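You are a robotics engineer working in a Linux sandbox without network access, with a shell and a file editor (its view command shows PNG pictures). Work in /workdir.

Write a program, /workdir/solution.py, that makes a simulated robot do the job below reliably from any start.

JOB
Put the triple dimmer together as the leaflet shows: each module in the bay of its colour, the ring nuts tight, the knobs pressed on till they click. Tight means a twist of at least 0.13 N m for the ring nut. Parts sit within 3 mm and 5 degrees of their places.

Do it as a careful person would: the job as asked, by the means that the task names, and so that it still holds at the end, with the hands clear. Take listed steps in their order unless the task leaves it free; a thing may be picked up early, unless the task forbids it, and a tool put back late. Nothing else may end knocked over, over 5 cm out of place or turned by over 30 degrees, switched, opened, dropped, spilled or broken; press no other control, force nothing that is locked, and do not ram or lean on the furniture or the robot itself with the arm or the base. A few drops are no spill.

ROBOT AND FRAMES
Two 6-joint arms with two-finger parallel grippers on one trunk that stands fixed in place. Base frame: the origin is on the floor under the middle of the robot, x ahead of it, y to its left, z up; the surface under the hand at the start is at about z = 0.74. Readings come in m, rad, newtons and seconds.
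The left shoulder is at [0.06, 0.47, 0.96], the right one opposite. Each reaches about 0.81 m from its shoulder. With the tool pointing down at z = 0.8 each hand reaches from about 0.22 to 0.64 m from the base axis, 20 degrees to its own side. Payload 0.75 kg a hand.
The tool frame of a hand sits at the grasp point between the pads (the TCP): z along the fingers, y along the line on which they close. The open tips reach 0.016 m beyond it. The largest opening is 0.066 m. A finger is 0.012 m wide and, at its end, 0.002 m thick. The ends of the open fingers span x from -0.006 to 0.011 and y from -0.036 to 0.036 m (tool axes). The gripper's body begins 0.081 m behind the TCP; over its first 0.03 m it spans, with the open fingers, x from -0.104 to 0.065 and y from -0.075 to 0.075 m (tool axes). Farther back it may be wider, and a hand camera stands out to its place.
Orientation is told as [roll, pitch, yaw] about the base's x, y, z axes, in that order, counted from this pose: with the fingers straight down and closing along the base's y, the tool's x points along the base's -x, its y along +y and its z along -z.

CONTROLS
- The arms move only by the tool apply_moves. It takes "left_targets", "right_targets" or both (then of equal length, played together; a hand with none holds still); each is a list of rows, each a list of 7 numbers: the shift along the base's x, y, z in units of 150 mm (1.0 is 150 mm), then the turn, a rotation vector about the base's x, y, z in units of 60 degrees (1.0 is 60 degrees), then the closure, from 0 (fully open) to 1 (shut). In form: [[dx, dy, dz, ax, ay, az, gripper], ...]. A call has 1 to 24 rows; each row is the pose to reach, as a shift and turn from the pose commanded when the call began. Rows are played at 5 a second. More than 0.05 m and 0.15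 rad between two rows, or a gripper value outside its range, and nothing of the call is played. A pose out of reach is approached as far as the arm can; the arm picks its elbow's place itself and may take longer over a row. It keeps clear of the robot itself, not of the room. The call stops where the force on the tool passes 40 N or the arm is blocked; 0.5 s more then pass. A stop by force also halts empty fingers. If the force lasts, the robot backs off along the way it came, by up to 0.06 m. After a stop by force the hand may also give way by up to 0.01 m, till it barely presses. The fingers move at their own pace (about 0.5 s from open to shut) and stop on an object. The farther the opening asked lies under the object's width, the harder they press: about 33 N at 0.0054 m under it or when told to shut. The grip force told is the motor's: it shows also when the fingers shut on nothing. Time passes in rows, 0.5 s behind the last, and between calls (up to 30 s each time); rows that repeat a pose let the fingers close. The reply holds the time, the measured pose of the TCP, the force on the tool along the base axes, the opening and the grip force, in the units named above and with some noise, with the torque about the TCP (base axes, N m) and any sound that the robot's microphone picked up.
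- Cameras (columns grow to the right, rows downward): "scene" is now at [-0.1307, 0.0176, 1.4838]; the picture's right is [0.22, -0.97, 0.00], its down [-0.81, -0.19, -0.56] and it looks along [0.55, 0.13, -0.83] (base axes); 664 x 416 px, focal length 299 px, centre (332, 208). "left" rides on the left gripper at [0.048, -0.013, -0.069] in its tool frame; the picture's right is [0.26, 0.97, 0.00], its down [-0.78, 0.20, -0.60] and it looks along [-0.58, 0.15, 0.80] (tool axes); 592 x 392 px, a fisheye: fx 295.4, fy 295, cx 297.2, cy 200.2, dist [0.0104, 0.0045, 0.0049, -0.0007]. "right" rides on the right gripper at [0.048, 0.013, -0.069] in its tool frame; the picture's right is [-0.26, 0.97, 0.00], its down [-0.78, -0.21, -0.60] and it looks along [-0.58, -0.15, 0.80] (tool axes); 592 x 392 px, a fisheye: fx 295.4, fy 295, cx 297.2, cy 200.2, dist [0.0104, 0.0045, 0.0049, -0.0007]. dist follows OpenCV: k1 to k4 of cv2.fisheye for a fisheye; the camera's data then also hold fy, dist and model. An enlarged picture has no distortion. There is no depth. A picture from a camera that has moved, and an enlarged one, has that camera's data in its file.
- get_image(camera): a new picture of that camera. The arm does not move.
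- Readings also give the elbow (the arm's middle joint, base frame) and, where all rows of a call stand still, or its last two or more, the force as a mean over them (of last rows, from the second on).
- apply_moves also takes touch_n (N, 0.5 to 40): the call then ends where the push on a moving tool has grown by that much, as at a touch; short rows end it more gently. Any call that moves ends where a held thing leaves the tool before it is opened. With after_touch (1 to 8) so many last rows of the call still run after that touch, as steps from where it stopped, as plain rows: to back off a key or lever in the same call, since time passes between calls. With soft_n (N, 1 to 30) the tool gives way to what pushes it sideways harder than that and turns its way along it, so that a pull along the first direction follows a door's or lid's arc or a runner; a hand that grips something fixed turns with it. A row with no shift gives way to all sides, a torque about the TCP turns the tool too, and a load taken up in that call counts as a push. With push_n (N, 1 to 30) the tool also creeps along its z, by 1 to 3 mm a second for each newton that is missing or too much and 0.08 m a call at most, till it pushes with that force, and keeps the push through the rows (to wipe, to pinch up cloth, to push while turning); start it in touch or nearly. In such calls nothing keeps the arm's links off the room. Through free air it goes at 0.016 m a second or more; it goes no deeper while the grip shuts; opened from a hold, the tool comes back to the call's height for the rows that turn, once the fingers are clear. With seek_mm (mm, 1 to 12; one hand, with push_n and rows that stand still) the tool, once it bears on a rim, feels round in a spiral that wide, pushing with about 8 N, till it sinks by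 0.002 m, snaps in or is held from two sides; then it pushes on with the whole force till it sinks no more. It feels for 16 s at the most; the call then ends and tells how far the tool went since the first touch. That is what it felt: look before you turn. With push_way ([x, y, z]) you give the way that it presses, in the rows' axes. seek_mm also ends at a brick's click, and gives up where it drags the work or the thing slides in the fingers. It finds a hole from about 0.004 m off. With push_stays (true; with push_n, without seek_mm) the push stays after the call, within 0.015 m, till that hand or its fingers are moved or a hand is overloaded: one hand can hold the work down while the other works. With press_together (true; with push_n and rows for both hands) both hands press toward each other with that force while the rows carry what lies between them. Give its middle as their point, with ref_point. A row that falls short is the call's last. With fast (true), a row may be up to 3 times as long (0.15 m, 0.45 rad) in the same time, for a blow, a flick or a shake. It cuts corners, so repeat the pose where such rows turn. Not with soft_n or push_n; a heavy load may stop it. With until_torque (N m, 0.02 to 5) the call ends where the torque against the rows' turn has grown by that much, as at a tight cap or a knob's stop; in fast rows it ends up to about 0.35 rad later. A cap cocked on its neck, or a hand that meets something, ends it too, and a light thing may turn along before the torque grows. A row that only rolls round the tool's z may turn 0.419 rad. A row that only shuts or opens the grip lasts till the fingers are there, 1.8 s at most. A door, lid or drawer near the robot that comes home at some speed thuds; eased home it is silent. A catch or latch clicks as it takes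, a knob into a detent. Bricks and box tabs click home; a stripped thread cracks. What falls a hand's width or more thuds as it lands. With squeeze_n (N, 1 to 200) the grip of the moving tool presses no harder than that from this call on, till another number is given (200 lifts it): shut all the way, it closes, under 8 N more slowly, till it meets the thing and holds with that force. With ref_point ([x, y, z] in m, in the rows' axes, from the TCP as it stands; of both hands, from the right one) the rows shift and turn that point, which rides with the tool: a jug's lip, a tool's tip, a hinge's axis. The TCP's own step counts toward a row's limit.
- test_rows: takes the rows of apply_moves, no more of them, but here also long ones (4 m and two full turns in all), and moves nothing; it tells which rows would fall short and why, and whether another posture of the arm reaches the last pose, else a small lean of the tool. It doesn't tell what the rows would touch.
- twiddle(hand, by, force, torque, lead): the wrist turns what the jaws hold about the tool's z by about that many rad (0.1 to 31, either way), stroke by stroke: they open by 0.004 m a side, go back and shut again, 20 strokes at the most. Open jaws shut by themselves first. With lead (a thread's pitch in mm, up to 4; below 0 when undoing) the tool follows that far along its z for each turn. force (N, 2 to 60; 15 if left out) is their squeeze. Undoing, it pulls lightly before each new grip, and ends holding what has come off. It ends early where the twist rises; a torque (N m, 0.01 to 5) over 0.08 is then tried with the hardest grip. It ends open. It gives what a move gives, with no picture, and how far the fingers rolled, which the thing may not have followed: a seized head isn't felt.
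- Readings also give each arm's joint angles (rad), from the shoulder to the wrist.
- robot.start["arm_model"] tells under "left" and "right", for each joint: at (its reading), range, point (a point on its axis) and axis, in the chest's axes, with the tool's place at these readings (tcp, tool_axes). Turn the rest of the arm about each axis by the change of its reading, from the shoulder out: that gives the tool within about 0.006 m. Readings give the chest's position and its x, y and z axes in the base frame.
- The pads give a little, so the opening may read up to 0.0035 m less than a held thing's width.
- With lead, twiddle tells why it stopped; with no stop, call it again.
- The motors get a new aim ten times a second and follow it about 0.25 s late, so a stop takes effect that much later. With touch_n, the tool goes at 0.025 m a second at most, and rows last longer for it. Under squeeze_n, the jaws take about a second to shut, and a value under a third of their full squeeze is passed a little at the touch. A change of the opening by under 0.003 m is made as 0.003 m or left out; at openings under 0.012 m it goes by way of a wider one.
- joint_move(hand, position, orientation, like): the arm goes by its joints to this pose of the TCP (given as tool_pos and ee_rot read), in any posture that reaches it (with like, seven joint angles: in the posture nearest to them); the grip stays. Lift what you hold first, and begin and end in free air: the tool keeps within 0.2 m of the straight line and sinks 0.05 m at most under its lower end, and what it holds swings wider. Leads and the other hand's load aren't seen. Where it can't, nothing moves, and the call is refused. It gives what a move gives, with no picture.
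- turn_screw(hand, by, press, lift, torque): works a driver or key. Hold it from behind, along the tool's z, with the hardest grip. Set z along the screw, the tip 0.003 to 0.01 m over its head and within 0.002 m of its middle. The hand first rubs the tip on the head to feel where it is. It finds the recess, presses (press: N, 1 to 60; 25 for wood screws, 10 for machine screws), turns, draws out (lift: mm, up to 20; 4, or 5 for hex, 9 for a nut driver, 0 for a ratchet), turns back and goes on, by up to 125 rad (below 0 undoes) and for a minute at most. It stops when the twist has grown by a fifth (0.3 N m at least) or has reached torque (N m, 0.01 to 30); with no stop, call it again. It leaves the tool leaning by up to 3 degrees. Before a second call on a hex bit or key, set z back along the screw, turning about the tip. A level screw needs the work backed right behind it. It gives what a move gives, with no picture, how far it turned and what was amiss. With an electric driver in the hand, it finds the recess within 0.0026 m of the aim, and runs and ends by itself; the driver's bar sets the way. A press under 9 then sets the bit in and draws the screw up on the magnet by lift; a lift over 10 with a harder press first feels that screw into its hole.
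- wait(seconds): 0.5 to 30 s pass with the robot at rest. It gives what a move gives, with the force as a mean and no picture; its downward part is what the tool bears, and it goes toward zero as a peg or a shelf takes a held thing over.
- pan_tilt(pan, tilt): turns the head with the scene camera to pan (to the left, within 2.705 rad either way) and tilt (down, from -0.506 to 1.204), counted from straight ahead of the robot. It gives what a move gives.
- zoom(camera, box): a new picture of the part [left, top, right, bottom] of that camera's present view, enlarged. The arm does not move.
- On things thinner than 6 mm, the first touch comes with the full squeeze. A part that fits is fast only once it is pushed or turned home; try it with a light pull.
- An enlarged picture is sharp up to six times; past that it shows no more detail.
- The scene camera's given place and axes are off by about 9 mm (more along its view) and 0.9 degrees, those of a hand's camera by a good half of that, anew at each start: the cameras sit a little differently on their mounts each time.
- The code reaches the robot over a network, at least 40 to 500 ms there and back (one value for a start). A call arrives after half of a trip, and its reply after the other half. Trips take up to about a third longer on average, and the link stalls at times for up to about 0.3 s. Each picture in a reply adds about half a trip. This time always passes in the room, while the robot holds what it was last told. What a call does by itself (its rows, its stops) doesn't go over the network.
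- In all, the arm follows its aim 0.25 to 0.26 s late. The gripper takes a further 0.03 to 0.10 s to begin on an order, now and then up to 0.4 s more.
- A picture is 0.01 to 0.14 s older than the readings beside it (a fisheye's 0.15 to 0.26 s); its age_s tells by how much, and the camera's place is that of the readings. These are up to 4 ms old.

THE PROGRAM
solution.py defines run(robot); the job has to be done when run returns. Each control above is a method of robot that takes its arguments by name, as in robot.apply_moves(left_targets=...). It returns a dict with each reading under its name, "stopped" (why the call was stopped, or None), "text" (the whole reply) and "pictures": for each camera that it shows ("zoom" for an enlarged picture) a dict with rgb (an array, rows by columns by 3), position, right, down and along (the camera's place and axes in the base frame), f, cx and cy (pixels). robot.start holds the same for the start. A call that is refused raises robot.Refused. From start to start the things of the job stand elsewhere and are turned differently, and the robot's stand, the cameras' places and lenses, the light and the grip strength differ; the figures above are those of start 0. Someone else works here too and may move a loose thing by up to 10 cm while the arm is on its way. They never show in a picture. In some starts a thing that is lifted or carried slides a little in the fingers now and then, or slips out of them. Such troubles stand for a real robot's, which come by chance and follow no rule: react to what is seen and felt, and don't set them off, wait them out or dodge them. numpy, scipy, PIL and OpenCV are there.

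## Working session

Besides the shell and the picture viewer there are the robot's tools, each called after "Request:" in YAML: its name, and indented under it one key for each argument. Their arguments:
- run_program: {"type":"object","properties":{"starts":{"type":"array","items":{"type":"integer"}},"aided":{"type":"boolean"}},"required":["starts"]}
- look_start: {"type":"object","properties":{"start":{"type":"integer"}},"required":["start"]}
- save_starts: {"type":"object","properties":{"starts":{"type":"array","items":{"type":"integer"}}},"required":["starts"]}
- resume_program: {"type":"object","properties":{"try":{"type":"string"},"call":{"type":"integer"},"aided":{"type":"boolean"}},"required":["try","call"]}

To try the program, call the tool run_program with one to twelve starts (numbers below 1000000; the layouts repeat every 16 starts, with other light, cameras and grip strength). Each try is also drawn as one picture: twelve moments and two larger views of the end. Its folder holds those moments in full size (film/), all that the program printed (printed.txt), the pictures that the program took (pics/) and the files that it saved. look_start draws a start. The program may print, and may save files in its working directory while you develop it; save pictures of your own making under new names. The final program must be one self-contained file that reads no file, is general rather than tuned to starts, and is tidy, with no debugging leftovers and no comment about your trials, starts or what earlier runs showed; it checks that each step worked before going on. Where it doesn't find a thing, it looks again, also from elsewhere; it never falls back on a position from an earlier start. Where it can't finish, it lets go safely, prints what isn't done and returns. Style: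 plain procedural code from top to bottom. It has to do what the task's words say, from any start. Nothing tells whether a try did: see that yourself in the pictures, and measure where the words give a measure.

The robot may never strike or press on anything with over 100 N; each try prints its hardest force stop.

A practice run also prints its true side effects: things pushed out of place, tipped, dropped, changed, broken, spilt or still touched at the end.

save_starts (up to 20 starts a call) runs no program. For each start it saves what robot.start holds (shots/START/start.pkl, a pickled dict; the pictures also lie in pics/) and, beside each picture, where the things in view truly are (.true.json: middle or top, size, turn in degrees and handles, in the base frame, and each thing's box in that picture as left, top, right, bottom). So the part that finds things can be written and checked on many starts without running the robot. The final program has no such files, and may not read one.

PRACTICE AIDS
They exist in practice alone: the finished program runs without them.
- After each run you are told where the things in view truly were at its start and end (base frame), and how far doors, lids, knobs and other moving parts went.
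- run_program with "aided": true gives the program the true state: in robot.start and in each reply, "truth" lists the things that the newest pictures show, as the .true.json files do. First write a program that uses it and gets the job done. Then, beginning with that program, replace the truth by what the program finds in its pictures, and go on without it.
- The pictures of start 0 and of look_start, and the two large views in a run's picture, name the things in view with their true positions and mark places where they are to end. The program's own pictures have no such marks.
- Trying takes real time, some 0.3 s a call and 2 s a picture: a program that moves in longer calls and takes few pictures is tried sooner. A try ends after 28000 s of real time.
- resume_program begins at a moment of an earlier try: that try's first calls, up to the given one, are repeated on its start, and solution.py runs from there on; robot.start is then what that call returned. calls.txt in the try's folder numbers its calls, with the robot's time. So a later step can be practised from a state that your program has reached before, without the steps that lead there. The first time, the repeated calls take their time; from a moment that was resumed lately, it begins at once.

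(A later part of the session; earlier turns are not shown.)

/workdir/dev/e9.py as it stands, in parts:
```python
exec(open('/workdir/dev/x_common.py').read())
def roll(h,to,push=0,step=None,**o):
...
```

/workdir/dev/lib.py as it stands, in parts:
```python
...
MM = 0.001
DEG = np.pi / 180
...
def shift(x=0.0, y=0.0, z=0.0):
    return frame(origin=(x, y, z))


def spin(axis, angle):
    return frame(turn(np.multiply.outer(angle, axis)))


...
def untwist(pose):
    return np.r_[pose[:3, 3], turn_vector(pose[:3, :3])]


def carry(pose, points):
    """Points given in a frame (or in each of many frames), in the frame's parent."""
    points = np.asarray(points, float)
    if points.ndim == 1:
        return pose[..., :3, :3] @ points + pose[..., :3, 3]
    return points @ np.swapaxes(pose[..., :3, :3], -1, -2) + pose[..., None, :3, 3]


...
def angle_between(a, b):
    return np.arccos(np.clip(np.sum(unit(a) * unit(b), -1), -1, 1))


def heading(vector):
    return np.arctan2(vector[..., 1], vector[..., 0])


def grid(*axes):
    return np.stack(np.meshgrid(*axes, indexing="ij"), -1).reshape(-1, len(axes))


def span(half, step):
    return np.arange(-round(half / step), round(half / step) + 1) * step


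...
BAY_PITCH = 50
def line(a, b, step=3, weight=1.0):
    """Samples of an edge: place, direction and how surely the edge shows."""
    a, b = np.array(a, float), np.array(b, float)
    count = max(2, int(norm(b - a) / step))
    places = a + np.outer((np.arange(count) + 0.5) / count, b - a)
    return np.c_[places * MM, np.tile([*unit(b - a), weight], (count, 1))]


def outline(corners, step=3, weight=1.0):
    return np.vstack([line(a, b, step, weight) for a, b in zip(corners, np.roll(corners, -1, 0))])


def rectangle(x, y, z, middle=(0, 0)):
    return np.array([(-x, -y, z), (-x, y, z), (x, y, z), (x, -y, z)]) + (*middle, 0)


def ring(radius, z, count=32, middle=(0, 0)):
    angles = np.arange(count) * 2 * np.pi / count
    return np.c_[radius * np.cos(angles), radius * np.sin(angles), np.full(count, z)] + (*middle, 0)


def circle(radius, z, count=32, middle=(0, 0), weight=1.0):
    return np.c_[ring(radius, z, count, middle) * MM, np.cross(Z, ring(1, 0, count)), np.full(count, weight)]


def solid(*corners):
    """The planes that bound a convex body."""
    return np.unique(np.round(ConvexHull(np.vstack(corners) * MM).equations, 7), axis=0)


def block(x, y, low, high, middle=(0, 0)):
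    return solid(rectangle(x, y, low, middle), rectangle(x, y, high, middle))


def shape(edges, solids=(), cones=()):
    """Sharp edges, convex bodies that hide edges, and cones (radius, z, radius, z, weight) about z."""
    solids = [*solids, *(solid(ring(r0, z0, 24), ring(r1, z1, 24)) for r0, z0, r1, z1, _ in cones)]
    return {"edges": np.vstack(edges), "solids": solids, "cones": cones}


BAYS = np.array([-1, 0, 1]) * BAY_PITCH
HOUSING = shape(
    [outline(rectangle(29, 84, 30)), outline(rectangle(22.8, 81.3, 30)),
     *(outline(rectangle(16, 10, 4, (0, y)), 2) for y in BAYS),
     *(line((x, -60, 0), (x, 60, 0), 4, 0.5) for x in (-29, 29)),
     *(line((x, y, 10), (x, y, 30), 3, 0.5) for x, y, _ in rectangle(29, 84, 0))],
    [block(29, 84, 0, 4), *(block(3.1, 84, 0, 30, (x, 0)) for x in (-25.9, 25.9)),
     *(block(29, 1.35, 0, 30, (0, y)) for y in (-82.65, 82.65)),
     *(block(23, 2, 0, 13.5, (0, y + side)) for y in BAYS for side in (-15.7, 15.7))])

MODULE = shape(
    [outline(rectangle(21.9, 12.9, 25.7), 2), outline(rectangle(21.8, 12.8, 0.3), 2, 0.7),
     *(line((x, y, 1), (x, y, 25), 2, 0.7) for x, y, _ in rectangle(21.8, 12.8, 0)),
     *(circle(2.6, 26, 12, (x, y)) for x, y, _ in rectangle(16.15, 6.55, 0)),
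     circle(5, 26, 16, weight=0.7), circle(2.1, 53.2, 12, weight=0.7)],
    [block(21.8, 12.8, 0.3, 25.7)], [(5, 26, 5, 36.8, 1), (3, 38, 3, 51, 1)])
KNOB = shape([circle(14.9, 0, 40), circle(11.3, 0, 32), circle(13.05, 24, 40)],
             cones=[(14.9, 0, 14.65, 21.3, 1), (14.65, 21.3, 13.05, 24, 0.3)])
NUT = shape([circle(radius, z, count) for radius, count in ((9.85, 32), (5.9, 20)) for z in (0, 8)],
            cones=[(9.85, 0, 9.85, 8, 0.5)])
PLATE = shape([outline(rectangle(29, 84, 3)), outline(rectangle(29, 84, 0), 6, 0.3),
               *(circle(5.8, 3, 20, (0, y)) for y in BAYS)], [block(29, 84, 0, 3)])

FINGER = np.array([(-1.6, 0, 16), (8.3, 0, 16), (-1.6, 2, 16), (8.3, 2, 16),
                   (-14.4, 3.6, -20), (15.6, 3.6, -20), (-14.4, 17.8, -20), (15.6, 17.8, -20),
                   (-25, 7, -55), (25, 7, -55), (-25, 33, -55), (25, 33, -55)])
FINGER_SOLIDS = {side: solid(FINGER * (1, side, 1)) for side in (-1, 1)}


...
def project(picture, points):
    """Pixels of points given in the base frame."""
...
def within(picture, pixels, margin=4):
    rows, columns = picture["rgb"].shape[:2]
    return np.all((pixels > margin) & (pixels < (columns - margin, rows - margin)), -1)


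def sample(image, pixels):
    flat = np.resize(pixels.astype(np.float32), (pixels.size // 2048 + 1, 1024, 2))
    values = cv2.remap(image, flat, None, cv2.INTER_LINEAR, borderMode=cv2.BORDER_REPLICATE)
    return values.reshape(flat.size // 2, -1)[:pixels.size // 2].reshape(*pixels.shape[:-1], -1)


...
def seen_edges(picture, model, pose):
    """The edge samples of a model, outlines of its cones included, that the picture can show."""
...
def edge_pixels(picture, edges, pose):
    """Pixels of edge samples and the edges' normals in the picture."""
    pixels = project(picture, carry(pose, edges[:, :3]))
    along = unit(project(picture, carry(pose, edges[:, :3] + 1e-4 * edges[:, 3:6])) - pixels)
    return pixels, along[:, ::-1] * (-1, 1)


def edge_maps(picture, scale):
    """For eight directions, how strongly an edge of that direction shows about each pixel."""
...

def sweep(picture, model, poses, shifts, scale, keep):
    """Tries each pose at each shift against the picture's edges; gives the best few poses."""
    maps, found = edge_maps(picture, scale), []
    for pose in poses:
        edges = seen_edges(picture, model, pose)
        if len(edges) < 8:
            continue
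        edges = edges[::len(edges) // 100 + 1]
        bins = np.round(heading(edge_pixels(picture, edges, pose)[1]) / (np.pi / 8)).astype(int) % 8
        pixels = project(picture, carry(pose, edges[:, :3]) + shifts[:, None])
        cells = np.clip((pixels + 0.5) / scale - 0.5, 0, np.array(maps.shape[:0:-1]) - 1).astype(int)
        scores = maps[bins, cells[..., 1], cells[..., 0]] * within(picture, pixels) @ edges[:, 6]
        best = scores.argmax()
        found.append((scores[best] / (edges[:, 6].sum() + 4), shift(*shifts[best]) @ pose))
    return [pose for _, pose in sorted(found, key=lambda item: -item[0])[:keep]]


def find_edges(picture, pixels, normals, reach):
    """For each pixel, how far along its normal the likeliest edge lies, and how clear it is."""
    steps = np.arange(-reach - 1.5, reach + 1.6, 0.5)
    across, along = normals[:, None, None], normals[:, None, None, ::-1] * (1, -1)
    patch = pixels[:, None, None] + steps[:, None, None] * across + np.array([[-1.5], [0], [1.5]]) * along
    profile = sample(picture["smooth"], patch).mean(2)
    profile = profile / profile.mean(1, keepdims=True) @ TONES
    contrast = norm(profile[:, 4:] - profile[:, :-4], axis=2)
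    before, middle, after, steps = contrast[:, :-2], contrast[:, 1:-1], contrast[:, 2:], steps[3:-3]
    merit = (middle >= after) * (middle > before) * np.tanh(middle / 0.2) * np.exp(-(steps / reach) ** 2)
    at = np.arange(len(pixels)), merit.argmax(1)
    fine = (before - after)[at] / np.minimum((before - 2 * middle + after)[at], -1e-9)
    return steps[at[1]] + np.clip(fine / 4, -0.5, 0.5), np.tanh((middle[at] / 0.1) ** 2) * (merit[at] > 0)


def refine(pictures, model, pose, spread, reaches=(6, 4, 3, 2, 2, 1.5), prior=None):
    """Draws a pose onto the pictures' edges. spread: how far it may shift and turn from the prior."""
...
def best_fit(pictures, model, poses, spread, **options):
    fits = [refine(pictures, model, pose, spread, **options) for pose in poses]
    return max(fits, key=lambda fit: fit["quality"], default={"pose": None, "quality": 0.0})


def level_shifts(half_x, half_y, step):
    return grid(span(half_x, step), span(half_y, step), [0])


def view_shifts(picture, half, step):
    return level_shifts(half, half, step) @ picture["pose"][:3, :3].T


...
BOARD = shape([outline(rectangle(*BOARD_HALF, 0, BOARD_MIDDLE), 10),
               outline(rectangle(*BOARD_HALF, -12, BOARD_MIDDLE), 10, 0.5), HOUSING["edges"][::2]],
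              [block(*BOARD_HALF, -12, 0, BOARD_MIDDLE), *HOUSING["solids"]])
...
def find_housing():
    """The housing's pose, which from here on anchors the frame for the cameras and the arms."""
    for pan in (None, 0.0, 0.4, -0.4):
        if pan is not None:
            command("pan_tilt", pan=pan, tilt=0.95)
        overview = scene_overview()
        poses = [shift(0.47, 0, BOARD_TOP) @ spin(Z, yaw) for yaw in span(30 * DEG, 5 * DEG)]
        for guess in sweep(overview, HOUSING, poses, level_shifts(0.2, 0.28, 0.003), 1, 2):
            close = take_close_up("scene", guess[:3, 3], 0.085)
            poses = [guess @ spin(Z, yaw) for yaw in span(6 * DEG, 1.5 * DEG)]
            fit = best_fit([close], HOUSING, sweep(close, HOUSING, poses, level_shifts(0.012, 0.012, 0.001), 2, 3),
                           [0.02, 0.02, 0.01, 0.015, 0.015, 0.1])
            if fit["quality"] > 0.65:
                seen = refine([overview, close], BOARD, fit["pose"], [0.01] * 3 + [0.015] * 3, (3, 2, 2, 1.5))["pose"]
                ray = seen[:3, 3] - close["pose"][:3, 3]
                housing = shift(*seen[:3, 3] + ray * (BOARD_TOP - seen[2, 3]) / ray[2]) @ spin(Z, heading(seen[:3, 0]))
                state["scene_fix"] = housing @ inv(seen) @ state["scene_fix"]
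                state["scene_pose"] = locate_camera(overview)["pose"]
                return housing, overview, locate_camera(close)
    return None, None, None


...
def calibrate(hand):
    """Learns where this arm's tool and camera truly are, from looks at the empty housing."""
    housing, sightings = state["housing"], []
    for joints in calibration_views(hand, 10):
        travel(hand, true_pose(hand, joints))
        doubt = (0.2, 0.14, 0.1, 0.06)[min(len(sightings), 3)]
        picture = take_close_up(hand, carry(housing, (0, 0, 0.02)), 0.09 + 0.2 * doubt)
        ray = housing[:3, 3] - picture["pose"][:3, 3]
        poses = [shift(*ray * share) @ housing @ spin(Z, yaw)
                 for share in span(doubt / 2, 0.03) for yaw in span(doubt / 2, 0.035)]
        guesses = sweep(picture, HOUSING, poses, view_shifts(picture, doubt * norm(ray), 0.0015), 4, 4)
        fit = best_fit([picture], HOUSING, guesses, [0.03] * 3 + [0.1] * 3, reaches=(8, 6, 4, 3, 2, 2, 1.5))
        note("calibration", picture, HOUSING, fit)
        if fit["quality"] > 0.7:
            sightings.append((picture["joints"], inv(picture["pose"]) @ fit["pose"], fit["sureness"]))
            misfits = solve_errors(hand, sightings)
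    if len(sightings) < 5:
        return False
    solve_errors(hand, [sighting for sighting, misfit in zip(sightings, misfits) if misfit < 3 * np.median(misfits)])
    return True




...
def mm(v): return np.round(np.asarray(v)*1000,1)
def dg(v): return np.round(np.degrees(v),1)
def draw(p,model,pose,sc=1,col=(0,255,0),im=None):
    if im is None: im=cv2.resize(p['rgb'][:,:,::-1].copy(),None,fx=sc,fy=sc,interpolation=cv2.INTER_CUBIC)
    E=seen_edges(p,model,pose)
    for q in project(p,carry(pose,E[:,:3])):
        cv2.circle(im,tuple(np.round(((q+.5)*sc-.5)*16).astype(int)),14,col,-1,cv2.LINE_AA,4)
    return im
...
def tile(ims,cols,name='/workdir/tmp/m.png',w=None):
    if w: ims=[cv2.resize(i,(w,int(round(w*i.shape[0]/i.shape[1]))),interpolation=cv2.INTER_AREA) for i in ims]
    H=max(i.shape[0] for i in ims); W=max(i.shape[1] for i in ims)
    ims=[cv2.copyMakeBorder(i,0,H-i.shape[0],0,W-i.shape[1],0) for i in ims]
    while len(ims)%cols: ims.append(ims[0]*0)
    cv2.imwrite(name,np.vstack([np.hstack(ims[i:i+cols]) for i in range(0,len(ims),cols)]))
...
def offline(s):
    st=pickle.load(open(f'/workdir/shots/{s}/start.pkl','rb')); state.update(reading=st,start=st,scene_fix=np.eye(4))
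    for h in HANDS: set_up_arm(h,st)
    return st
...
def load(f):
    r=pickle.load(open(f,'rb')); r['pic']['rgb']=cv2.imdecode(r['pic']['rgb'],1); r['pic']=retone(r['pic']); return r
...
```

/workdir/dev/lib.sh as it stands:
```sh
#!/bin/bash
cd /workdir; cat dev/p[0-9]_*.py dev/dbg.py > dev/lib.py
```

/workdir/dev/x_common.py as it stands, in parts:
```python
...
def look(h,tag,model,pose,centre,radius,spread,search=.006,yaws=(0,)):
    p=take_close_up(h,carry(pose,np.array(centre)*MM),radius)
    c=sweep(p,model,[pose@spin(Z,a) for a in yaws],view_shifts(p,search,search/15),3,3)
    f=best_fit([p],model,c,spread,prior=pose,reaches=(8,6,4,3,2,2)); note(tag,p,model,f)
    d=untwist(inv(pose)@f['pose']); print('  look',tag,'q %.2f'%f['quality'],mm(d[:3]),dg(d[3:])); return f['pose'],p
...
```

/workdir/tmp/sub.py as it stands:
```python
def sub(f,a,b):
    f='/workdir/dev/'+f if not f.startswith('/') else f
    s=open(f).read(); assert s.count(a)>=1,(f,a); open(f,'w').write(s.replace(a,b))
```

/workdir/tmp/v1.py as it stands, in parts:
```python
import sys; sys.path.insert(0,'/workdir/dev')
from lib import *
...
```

View /workdir/tmp/m.png

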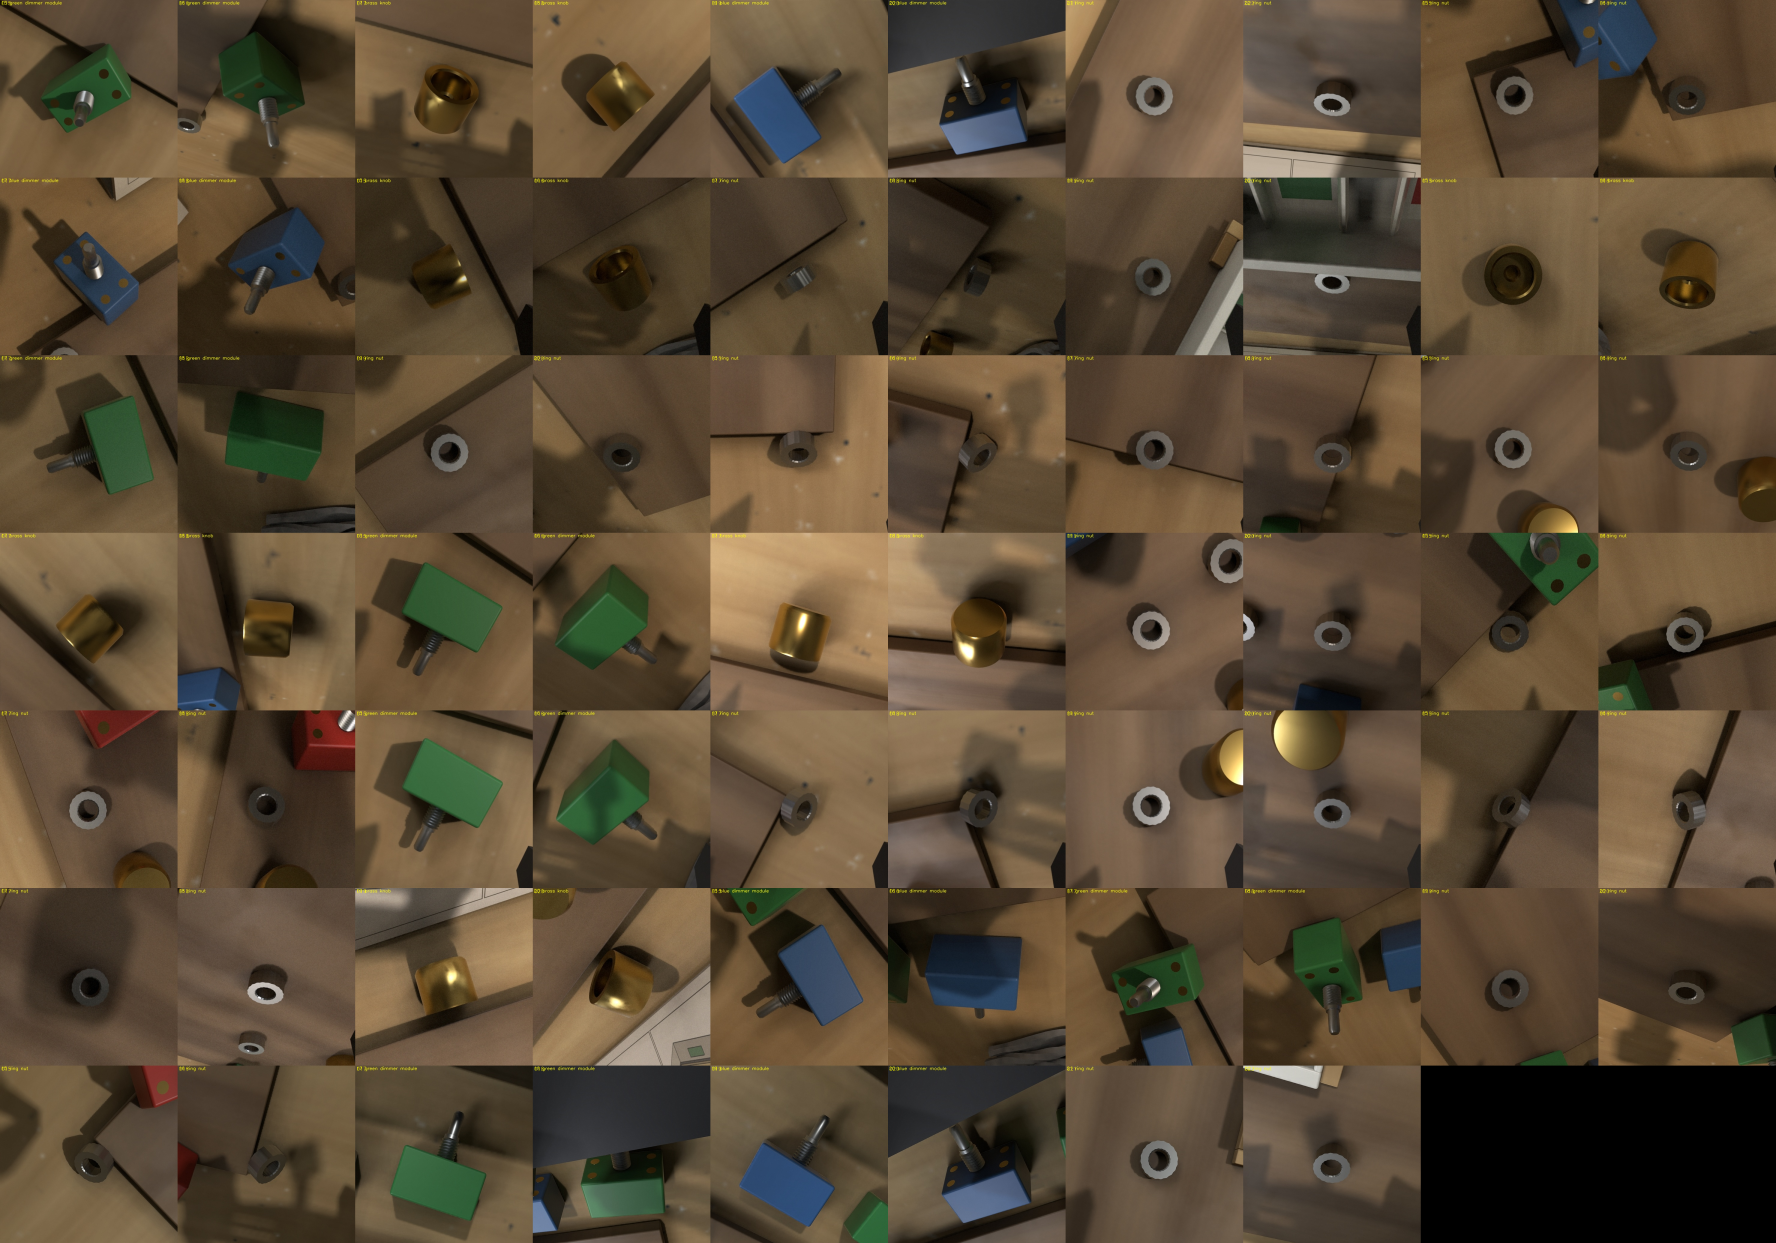

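```bash
cd /workdir; cat > tmp/v2.py <<'EOF'
import sys; sys.path.insert(0,'/workdir/dev')
from lib import *
offline(0)
ims=[]
for s,n in((32,0),(44,0),(32,20),(44,18),(44,20),(44,17)):
    r=load(f'/workdir/runs/025_start{s}/n/{n:03d}.pkl'); p=r['pic']
    W=pickle.load(open(f'/workdir/runs/025_start{s}/truth.pkl','rb'))['W']
    im=np.clip((p['rgb'][:,:,::-1]/255.)**.6*255,0,255).astype(np.uint8).copy()
    for (x,z),col in(((.2,.74),(0,255,0)),((.2,.78),(0,0,255)),((.18,.80),(255,0,0)),((.16,.84),(0,255,255))):
        for q in project(p,carry(W,grid([x],span(.5,.004),[z]))): 
            if abs(q).max()<2000: cv2.circle(im,tuple(q.round().astype(int)),1,col,-1)
    print(s,n,carry(inv(W),p['pose'][:3,3]))
    ims.append(im)
tile(ims,3,w=600)
EOF
python3 tmp/v2.py
```

```text
32 0 [-0.1278  0.0037  1.4914]
44 0 [-0.1335 -0.0033  1.5106]
32 20 [0.1459 0.2281 0.8966]
44 18 [0.1376 0.3122 0.9008]
44 20 [0.1497 0.272  0.9003]
44 17 [0.2598 0.2604 0.9296]
```

View /workdir/tmp/m.png

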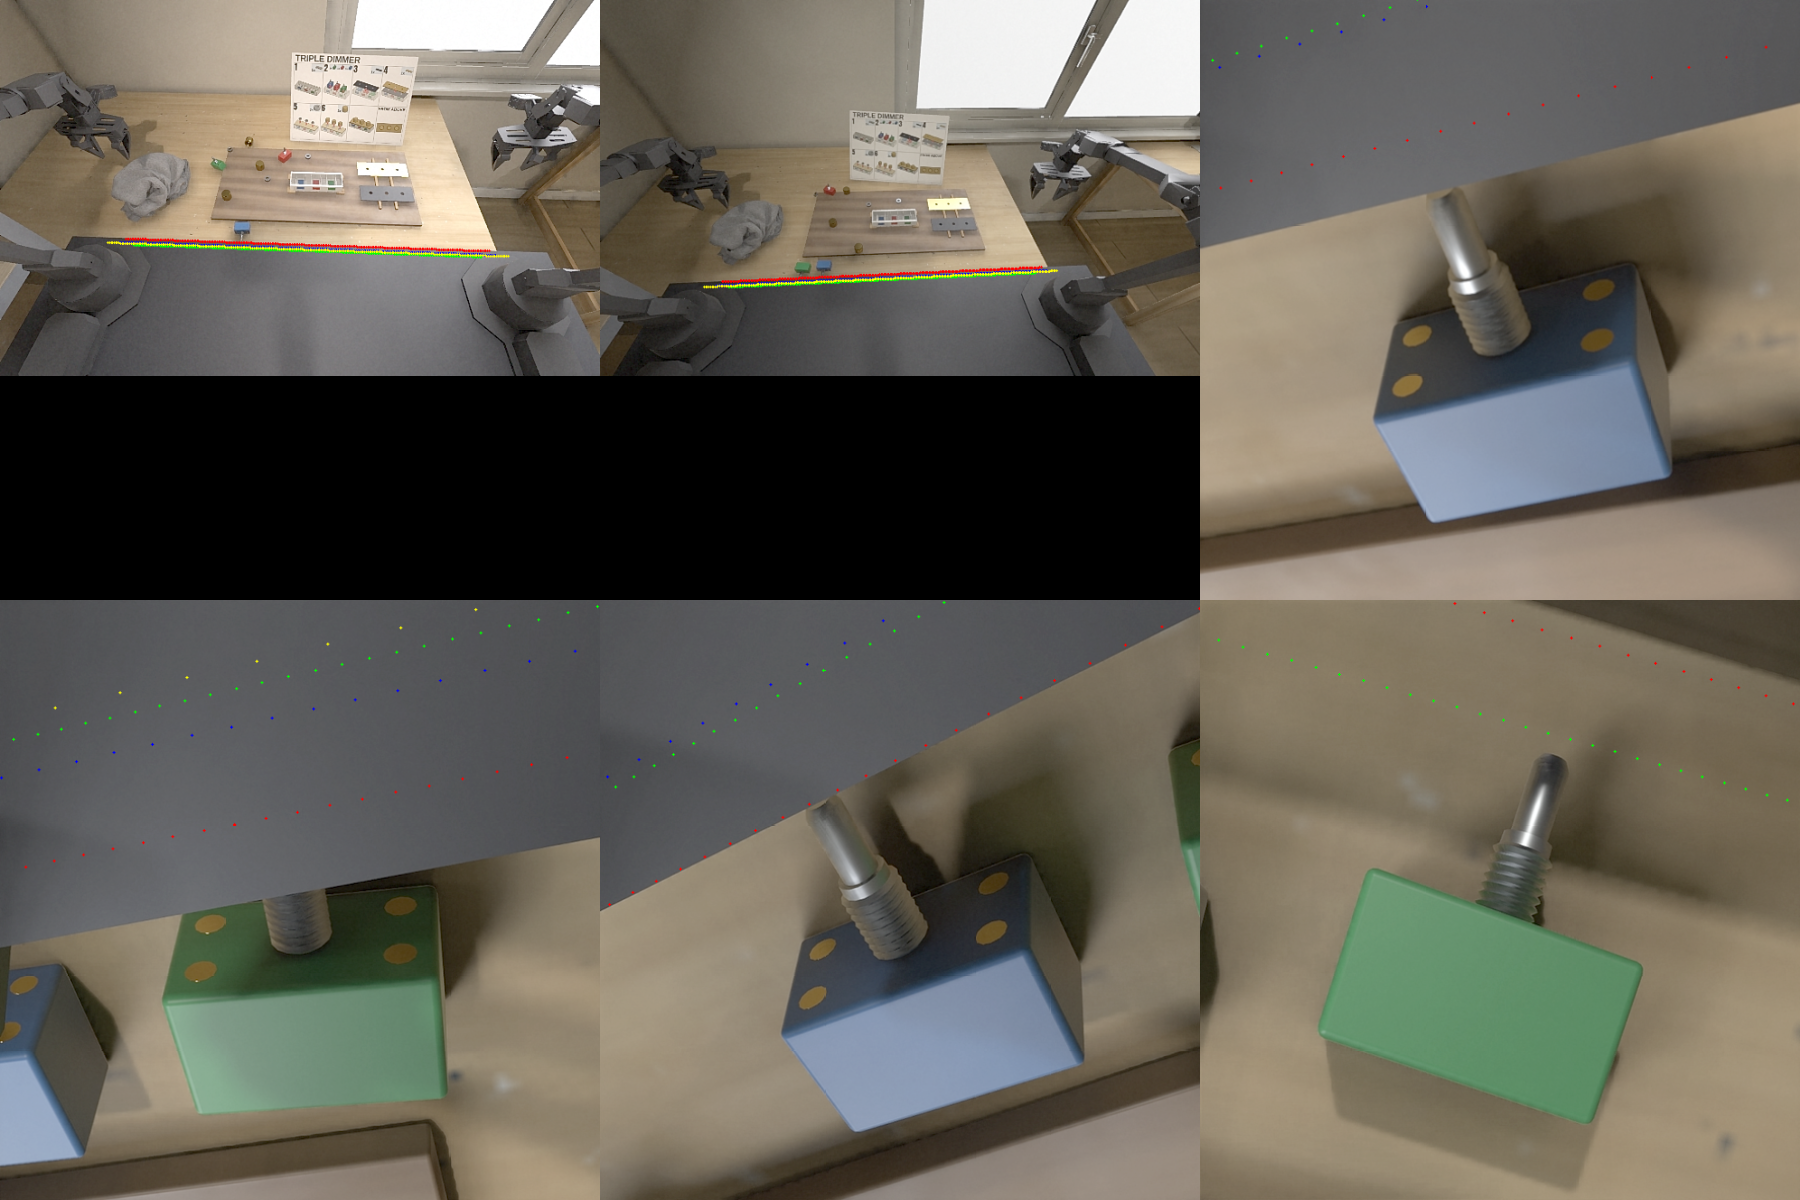

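```bash
cd /workdir; cat > tmp/v3.py <<'EOF'
import sys; sys.path.insert(0,'/workdir/dev')
from lib import *
import glob
offline(0)
def C(p):
    L=np.log(cv2.GaussianBlur(p['rgb'].astype(np.float32),(0,0),1.2)+4); return np.dstack([L[...,0]-L[...,1],L[...,2]-L[...,1],L[...,1]])
for s in (32,37,42,43):
    T=pickle.load(open(f'/workdir/runs/025_start{s}/truth.pkl','rb')); H=T['housing']
    out=[]
    for n in range(0,15):
        p=load(f'/workdir/runs/025_start{s}/n/{n:03d}.pkl'); pose=p['fit']['pose'] if n>=5 else H; p=p['pic']
        q=project(p,carry(pose,grid([-.026,.026],span(.07,.01),[.03]))); q=q[within(p,q)]
        pts=carry(H,grid(span(.13,.01)+.01,span(.3,.01),[0])); px=project(p,pts); px=px[within(p,px)]
        if len(q): out.append(np.r_[np.median(sample(C(p),q),0),np.median(sample(C(p),px),0)[:2]])
    print(s); print(np.round(np.array(out).T,2))
r=load('/workdir/runs/025_start32/n/015.pkl'); print(r['thing'])
EOF
python3 tmp/v3.py
```

```text
32
[[ 0.04  0.    0.    0.    0.    0.04  0.03  0.02  0.02  0.03  0.01  0.04  0.04  0.01  0.03]
 [-0.03 -0.02 -0.01 -0.   -0.02 -0.06 -0.06 -0.04 -0.05 -0.06 -0.02 -0.06 -0.06 -0.04 -0.06]
 [ 5.31  5.55  5.55  5.55  5.55  5.39  5.47  5.33  5.53  5.46  5.32  5.35  5.46  5.11  5.51]
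 [ 0.2   0.18  0.23  0.18  0.23  0.2   0.18  0.19  0.18  0.2   0.15  0.21  0.21  0.21  0.2 ]
 [-0.19 -0.16 -0.23 -0.15 -0.24 -0.26 -0.23 -0.22 -0.2  -0.23 -0.16 -0.26 -0.24 -0.27 -0.24]]
37
[[ 0.06  0.07  0.07  0.07  0.08  0.05  0.04  0.03  0.05  0.05  0.04  0.03  0.04  0.05  0.05]
 [-0.09 -0.08 -0.08 -0.08 -0.09 -0.08 -0.07 -0.06 -0.08 -0.08 -0.06 -0.05 -0.07 -0.07 -0.08]
 [ 5.22  5.38  5.41  5.44  5.39  5.47  5.38  5.21  5.49  5.46  5.47  5.23  5.44  5.5   5.49]
 [ 0.23  0.21  0.25  0.2   0.26  0.22  0.19  0.21  0.21  0.23  0.2   0.2   0.21  0.21  0.23]
 [-0.23 -0.21 -0.28 -0.19 -0.29 -0.28 -0.26 -0.24 -0.25 -0.28 -0.22 -0.24 -0.24 -0.25 -0.28]]
42
[[ 0.08  0.07  0.07  0.06  0.07  0.02  0.01  0.02  0.03  0.    0.02  0.03  0.03  0.02  0.01]
 [-0.11 -0.09 -0.1  -0.09 -0.1  -0.03 -0.01 -0.03 -0.04 -0.03 -0.02 -0.03 -0.03 -0.03 -0.01]
 [ 4.88  5.29  5.28  5.33  5.28  5.53  5.45  5.49  5.44  5.55  5.34  5.45  5.47  5.44  5.54]
 [ 0.23  0.21  0.26  0.19  0.26  0.18  0.12  0.17  0.19  0.2   0.2   0.18  0.2   0.19  0.15]
 [-0.26 -0.22 -0.3  -0.2  -0.3  -0.21 -0.13 -0.17 -0.19 -0.21 -0.23 -0.19 -0.21 -0.2  -0.14]]
43
[[ 0.07  0.06  0.06  0.06  0.07  0.07  0.07  0.04  0.06  0.07  0.07  0.06  0.07  0.07  0.05]
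 [-0.11 -0.09 -0.1  -0.1  -0.1  -0.08 -0.09 -0.05 -0.08 -0.09 -0.09 -0.07 -0.09 -0.09 -0.07]
 [ 5.18  5.29  5.32  5.33  5.28  5.38  5.33  5.16  5.37  5.37  5.32  5.26  5.35  5.33  5.22]
 [ 0.22  0.2   0.25  0.19  0.26  0.21  0.23  0.16  0.22  0.24  0.23  0.23  0.24  0.24  0.24]
 [-0.25 -0.23 -0.31 -0.21 -0.31 -0.25 -0.25 -0.2  -0.24 -0.27 -0.27 -0.27 -0.28 -0.27 -0.28]]
{'name': 'green dimmer module', 'centre': [0.498, 0.312, 0.773], 'size': [0.026, 0.044, 0.053], 'yaw': -27.0, 'tilt': 18, 'foot_top_z': [0.739, 0.806]}
```

```bash
cd /workdir; python3 - <<'EOF'
import sys; sys.path.insert(0,'tmp')
from sub import sub
s=open('dev/p3_see.py').read()
a=s.index('def sweep('); b=s.index('def find_edges(')
s=s[:a]+'''def sweep(pictures, model, poses, shifts, cell, keep):
    """Tries each pose at each shift against the pictures' edges, blurred to a cell's size; gives the best few."""
    scales = [max(1, round(cell * it["f"] / norm(poses[0][:3, 3] - it["pose"][:3, 3]))) for it in pictures]
    found = []
    for pose in poses:
        scores, total = np.zeros(len(shifts)), 4
        for picture, scale in zip(pictures, scales):
            maps, edges = edge_maps(picture, scale), seen_edges(picture, model, pose)
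            edges = edges[np.linspace(0, len(edges) - 1, min(len(edges), 80)).astype(int)]
            bins = np.round(heading(edge_pixels(picture, edges, pose)[1]) / (np.pi / 8)).astype(int) % 8
            pixels = project(picture, carry(pose, edges[:, :3]) + shifts[:, None])
            cells = np.clip((pixels + 0.5) / scale - 0.5, 0, np.array(maps.shape[:0:-1]) - 1).astype(int)
            scores += maps[bins, cells[..., 1], cells[..., 0]] * within(picture, pixels) @ edges[:, 6]
            total += edges[:, 6].sum()
        found.append((scores.max() / total, shift(*shifts[scores.argmax()]) @ pose))
    return [pose for _, pose in sorted(found, key=lambda item: -item[0])[:keep]]


'''+s[b:]
open('dev/p3_see.py','w').write(s)
sub('p5_setup.py','sweep(overview, HOUSING, poses, level_shifts(0.2, 0.28, 0.003), 1, 2)','sweep([overview], HOUSING, poses, level_shifts(0.2, 0.28, 0.003), 0.003, 2)')
sub('p5_setup.py','''            fit = best_fit([close], HOUSING, sweep(close, HOUSING, poses, level_shifts(0.012, 0.012, 0.001), 2, 3),
                           [0.02, 0.02, 0.01, 0.015, 0.015, 0.1])''','''            poses = sweep([close], HOUSING, poses, level_shifts(0.012, 0.012, 0.001), 0.0012, 3)
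            fit = best_fit([close], HOUSING, poses, [0.02, 0.02, 0.01, 0.015, 0.015, 0.1])''')
sub('p5_setup.py','sweep(picture, HOUSING, poses, view_shifts(picture, doubt * norm(ray), 0.0015), 4, 4)','sweep([picture], HOUSING, poses, view_shifts(picture, doubt * norm(ray), 0.0015), 0.0015, 4)')
sub('x_common.py','c=sweep(p,model,[pose@spin(Z,a) for a in yaws],view_shifts(p,search,search/15),3,3)','c=sweep([p],model,[pose@spin(Z,a) for a in yaws],view_shifts(p,search,search/15),.0005,3)')
EOF
dev/lib.sh; cat > tmp/v4.py <<'EOF'
import sys; sys.path.insert(0,'/workdir/dev')
from lib import *
import glob,os
offline(0)
def axes(tilts,step):
    return [spin(Z,h)@spin(Y,t*DEG) for t in tilts for h in np.linspace(0,2*np.pi,max(1,round(360*np.sin(t*DEG)/step)),endpoint=False)]
K={'nut':(NUT,4,axes((0,20,35,50,70),15)+axes((90,),12)[:15]),
   'knob':(KNOB,12,axes((0,25,65,90,115,155,180),12)),
   'module':(MODULE,26.5,[spin(Z,h)@spin(Y,t*DEG)@spin(Z,y) for t,hs in((0,[0]),(20,np.arange(4)*np.pi/2)) for h in hs for y in np.arange(18)*10*DEG]+[a@spin(Z,y) for a in axes((90,),10) for y in(0,np.pi/2)])}
rng=np.random.default_rng(0); ims=[]
for s in [32,33,34,35,36,37,38,40,41,42,43,44]:
    T=pickle.load(open(f'/workdir/runs/025_start{s}/truth.pkl','rb')); H=T['housing']; W=T['W']
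    fs=sorted(glob.glob(f'/workdir/runs/025_start{s}/n/*.pkl'))[15:]
    for a,b in zip(fs[::2],fs[1::2]):
        R=[load(a),load(b)]; t=R[0]['thing']; P=[r['pic'] for r in R]
        for p in P: p['screens']=p['screens']+[(H,BOARD['solids'],.5*MM),(W,[block(240,700,0,833,(-60,0))],-.005)]
        model,mid,rots=[v for k,v in K.items() if k in t['name']][0]
        c=carry(W,t['centre']); t0=time.time()
        g=c+rng.uniform(-.003,.003,3)
        poses=[shift(*g)@r@shift(z=-mid*MM) for r in rots]
        cell=.0012 if model is not NUT else .0008
        cand=sweep(P,model,poses,grid(*[span(.005,cell*1.4)]*3),cell,10); t1=time.time()
        fits=[refine(P,model,q,[.004]*3+[.15]*3,reaches=(12,9,6,4,3,2,2)) for q in cand]; fits.sort(key=lambda f:-f['quality']); f=fits[0]
        ang=lambda g:min(angle_between(g['pose'][:3,2],f['pose'][:3,2]),angle_between(g['pose'][:3,2],-f['pose'][:3,2]) if model is NUT else 9)
        riv=max([g['quality'] for g in fits if ang(g)>.3],default=0)
        print(s,t['name'],'q %.2f riv %.2f'%(f['quality'],riv),mm(carry(f['pose'],(0,0,mid*MM))-c),'tilt',dg(angle_between(f['pose'][:3,2],Z)),t['tilt'],'%.1f %.1f'%(t1-t0,time.time()-t1))
        ims+=[draw(p,model,f['pose'])[100:-100,100:-100] for p in P]
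tile(ims,10,w=180)
EOF
python3 tmp/v4.py
```

```text
32 green dimmer module q 0.53 riv 0.23 [1.3 0.8 1.7] tilt 17.9 18 1.9 0.8
32 brass knob q 0.61 riv 0.54 [ 0.3 -0.1  2.4] tilt 91.1 92 1.2 0.5
32 blue dimmer module q 0.55 riv 0.40 [1.1 0.2 1. ] tilt 88.9 90 2.0 0.7
32 ring nut q 0.67 riv 0.25 [ 0.1 -0.1  0.9] tilt 0.6 0 1.1 0.4
33 ring nut q 0.68 riv 0.32 [ 0.9 -0.1  1.3] tilt 0.5 0 1.4 0.4
33 blue dimmer module q 0.56 riv 0.28 [ 0.6 -0.6 -0.5] tilt 23.0 23 2.0 0.8
34 brass knob q 0.60 riv 0.48 [-0.2  0.6  1.2] tilt 91.0 92 1.2 0.5
34 ring nut q 0.65 riv 0.36 [ 0.5 -0.   0.1] tilt 89.9 90 1.3 0.3
34 ring nut q 0.58 riv 0.25 [-0.1 -0.6  0.5] tilt 5.8 0 1.2 0.4
35 brass knob q 0.57 riv 0.41 [ 0.5 -0.   0.8] tilt 180.0 180 1.1 0.5
35 green dimmer module q 0.47 riv 0.28 [-0.4  0.6  0.3] tilt 91.7 90 2.0 0.8
35 ring nut q 0.63 riv 0.32 [0.2 0.  1.3] tilt 0.6 0 1.3 0.5
36 ring nut q 0.60 riv 0.27 [ 0.1 -0.3  0.9] tilt 41.6 42 1.5 0.4
36 ring nut q 0.73 riv 0.34 [0.2 0.3 1.6] tilt 1.1 0 1.4 0.4
37 ring nut q 0.64 riv 0.28 [0.3 0.1 0.8] tilt 0.4 0 1.3 0.5
37 brass knob q 0.64 riv 0.47 [-0.2  0.7 -0.1] tilt 91.5 92 1.0 0.5
38 green dimmer module q 0.55 riv 0.26 [1.5 0.5 2.2] tilt 90.1 90 2.0 0.8
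38 brass knob q 0.73 riv 0.39 [1.  0.5 0.5] tilt 91.7 92 1.2 0.4
38 ring nut q 0.70 riv 0.27 [0.6 0.2 1.4] tilt 0.7 0 1.1 0.3
40 ring nut q 0.63 riv 0.41 [ 0.4 -0.2  0.9] tilt 2.1 0 1.4 0.4
40 ring nut q 0.54 riv 0.33 [ 0.3 -0.1  0.8] tilt 9.0 0 1.1 0.5
41 green dimmer module q 0.54 riv 0.25 [1.  1.  1.1] tilt 89.8 90 2.2 0.8
41 ring nut q 0.49 riv 0.27 [0.9 0.6 1. ] tilt 42.6 44 1.6 0.4
41 ring nut q 0.67 riv 0.28 [0.7 0.2 0.5] tilt 1.0 0 1.5 0.5
42 ring nut q 0.71 riv 0.30 [0.2 0.  1.2] tilt 51.0 51 1.5 0.5
42 ring nut q 0.55 riv 0.35 [0.1 0.1 0.6] tilt 4.4 0 1.4 0.4
42 brass knob q 0.73 riv 0.48 [-0.1  1.1  1.2] tilt 91.2 92 1.3 0.4
43 blue dimmer module q 0.61 riv 0.28 [0.5 0.4 1. ] tilt 89.7 90 2.0 0.8
43 green dimmer module q 0.64 riv 0.27 [1.1 0.3 0.6] tilt 23.6 23 1.8 0.8
43 ring nut q 0.70 riv 0.00 [ 1.  -0.   0.8] tilt 0.8 0 1.2 0.4
44 ring nut q 0.71 riv 0.28 [-0.3  0.1  2. ] tilt 41.9 42 1.3 0.4
44 green dimmer module q 0.61 riv 0.14 [-0.3 -0.1  0.2] tilt 91.2 90 1.8 0.6
44 blue dimmer module q 0.61 riv 0.31 [-0.2 -0.   0.8] tilt 88.6 90 2.2 0.7
44 ring nut q 0.69 riv 0.28 [-0.   0.1  0.4] tilt 0.4 0 1.4 0.4
```

```bash
cd /workdir
python3 - <<'EOF'
import sys; sys.path.insert(0,'tmp')
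from sub import sub
s=open('dev/p2_shapes.py').read()
a=s.index('def shape('); b=s.index('FINGER = ')
s=s[:a]+'''def shape(edges, solids=(), cones=()):
    """Sharp edges, convex bodies that hide edges, and cones (radius, z, radius, z, weight) about z."""
    solids = [*solids, *(solid(ring(r0, z0, 24), ring(r1, z1, 24)) for r0, z0, r1, z1, _ in cones)]
    return {"edges": np.vstack(edges), "solids": solids, "cones": cones}


BAYS = np.array([-1, 0, 1]) * BAY_PITCH
HOUSING = shape(
    [outline(rectangle(29, 84, 29)), outline(rectangle(22.8, 81.3, 29)),
     *(outline(rectangle(16, 10, 3, (0, y)), 2) for y in BAYS),
     *(line((x, -60, 0), (x, 60, 0), 4, 0.5) for x in (-29, 29)),
     *(line((x, y, 10), (x, y, 29), 3, 0.5) for x, y, _ in rectangle(29, 84, 0))],
    [block(29, 84, 0, 3), *(block(3.1, 84, 0, 29, (x, 0)) for x in (-25.9, 25.9)),
     *(block(29, 1.35, 0, 29, (0, y)) for y in (-82.65, 82.65)),
     *(block(23, 2, 0, 12.5, (0, y + side)) for y in BAYS for side in (-15.7, 15.7))])

MODULE = shape(
    [outline(rectangle(21.9, 12.9, 25.7), 2), outline(rectangle(21.8, 12.8, 0.3), 2, 0.7),
     *(line((x, y, 1), (x, y, 25), 2, 0.7) for x, y, _ in rectangle(21.8, 12.8, 0)),
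     *(circle(2.6, 26, 12, (x, y)) for x, y, _ in rectangle(16.15, 6.55, 0)),
     circle(5, 26, 16, weight=0.7), circle(2.1, 53.2, 12, weight=0.7)],
    [block(21.8, 12.8, 0.3, 25.7)], [(5, 26, 5, 36.8, 1), (3, 38, 3, 51, 1)])
KNOB = shape([circle(14.9, 0, 40), circle(11.3, 0, 32), circle(13.05, 24, 40)],
             cones=[(14.9, 0, 14.65, 21.3, 1), (14.65, 21.3, 13.05, 24, 0.3)])
NUT = shape([circle(radius, z, count) for radius, count in ((9.85, 32), (5.9, 20)) for z in (0, 8)],
            cones=[(9.85, 0, 9.85, 8, 0.5)])
PLATE = shape([outline(rectangle(29, 84, 3)), outline(rectangle(29, 84, 0), 6, 0.3),
               *(circle(5.8, 3, 20, (0, y)) for y in BAYS)], [block(29, 84, 0, 3)])

LEAFLET_LEAN = spin(Y, -63 * DEG)
LEAFLET_CORNERS = carry(LEAFLET_LEAN, rectangle(148.5, 210, 0, (148.5, 0)))
LEAFLET = shape([outline(LEAFLET_CORNERS, 10)])

'''+s[b:]
open('dev/p2_shapes.py','w').write(s)
EOF
dev/lib.sh; cat > tmp/v5.py <<'EOF'
import sys; sys.path.insert(0,'/workdir/dev')
from lib import *
offline(0); ims=[]
for s in [32,33,34,35,36,37,38,40,41,42,43,44]:
    T=pickle.load(open(f'/workdir/runs/025_start{s}/truth.pkl','rb')); H=T['housing']; W=T['W']
    P=[load(f'/workdir/runs/025_start{s}/n/{n:03d}.pkl')['pic'] for n in range(5)]
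    t0=time.time()
    poses=[H@shift(.26,0,-.012)@spin(Z,a) for a in span(24*DEG,3*DEG)]
    c=sweep(P[:1],LEAFLET,poses,level_shifts(.11,.3,.006),.006,3)
    f=best_fit(P[:1],LEAFLET,c,[.02,.02,1e-4,1e-4,.03,.1])
    f=refine(P,LEAFLET,f['pose'],[.02,.02,1e-4,1e-4,.03,.1],reaches=(8,6,4,3,2))
    t=[t for t in T['truth'] if t['name']=='leaflet']; d=untwist(inv(W)@f['pose'])
    print(s,'%.2f'%f['quality'],mm(d[:3]),dg(d[3:]),t and (t[0]['centre'],t[0]['yaw']+90),'%.1f'%(time.time()-t0))
    ims+=[draw(P[0],LEAFLET,f['pose'])[:260,150:520],draw(P[4],LEAFLET,f['pose'])[:260,294:]]
tile(ims,6,w=280)
EOF
python3 tmp/v5.py
```

```text
32 0.80 [ 641.5 -141.8  740. ] [-0.  -0.4 -1.6] ([0.732, -0.145, 0.873], -2.0) 1.1
33 0.77 [646.   30.1 740. ] [ 0.  -1.1 -0. ] ([0.736, 0.029, 0.873], 0.0) 1.0
34 0.81 [694.3  42.4 740. ] [ 0.  -0.7  5.4] [] 1.0
35 0.88 [648.1  52.1 740. ] [ 0.  -0.1 -7.2] [] 1.1
36 0.81 [646.3  62.2 740. ] [-0.  -0.1 -6.5] ([0.736, 0.053, 0.873], -7.0) 0.9
37 0.79 [ 634.3 -104.3  740. ] [ 0.  -0.6 -0.1] ([0.724, -0.105, 0.873], 0.0) 0.9
38 0.76 [727.8  -9.6 740. ] [ 0.  -0.8  2.8] [] 1.2
40 0.78 [753.1 -29.1 740. ] [-0.  -1.  -3.8] [] 0.9
41 0.80 [657.3 -84.8 740. ] [ 0.  -0.1  9.3] ([0.746, -0.07, 0.873], 9.0) 0.8
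42 0.79 [651.3  -2.5 740. ] [ 0.  -0.6  1.5] ([0.741, -0.001, 0.873], 1.0) 0.9
43 0.81 [678.  -11.2 740. ] [-0.  -0.5 -9.1] ([0.767, -0.024, 0.873], -9.0) 0.9
44 0.81 [654.3 -47.7 740. ] [-0.  -0.6 -7.2] ([0.744, -0.057, 0.873], -7.0) 1.0
```

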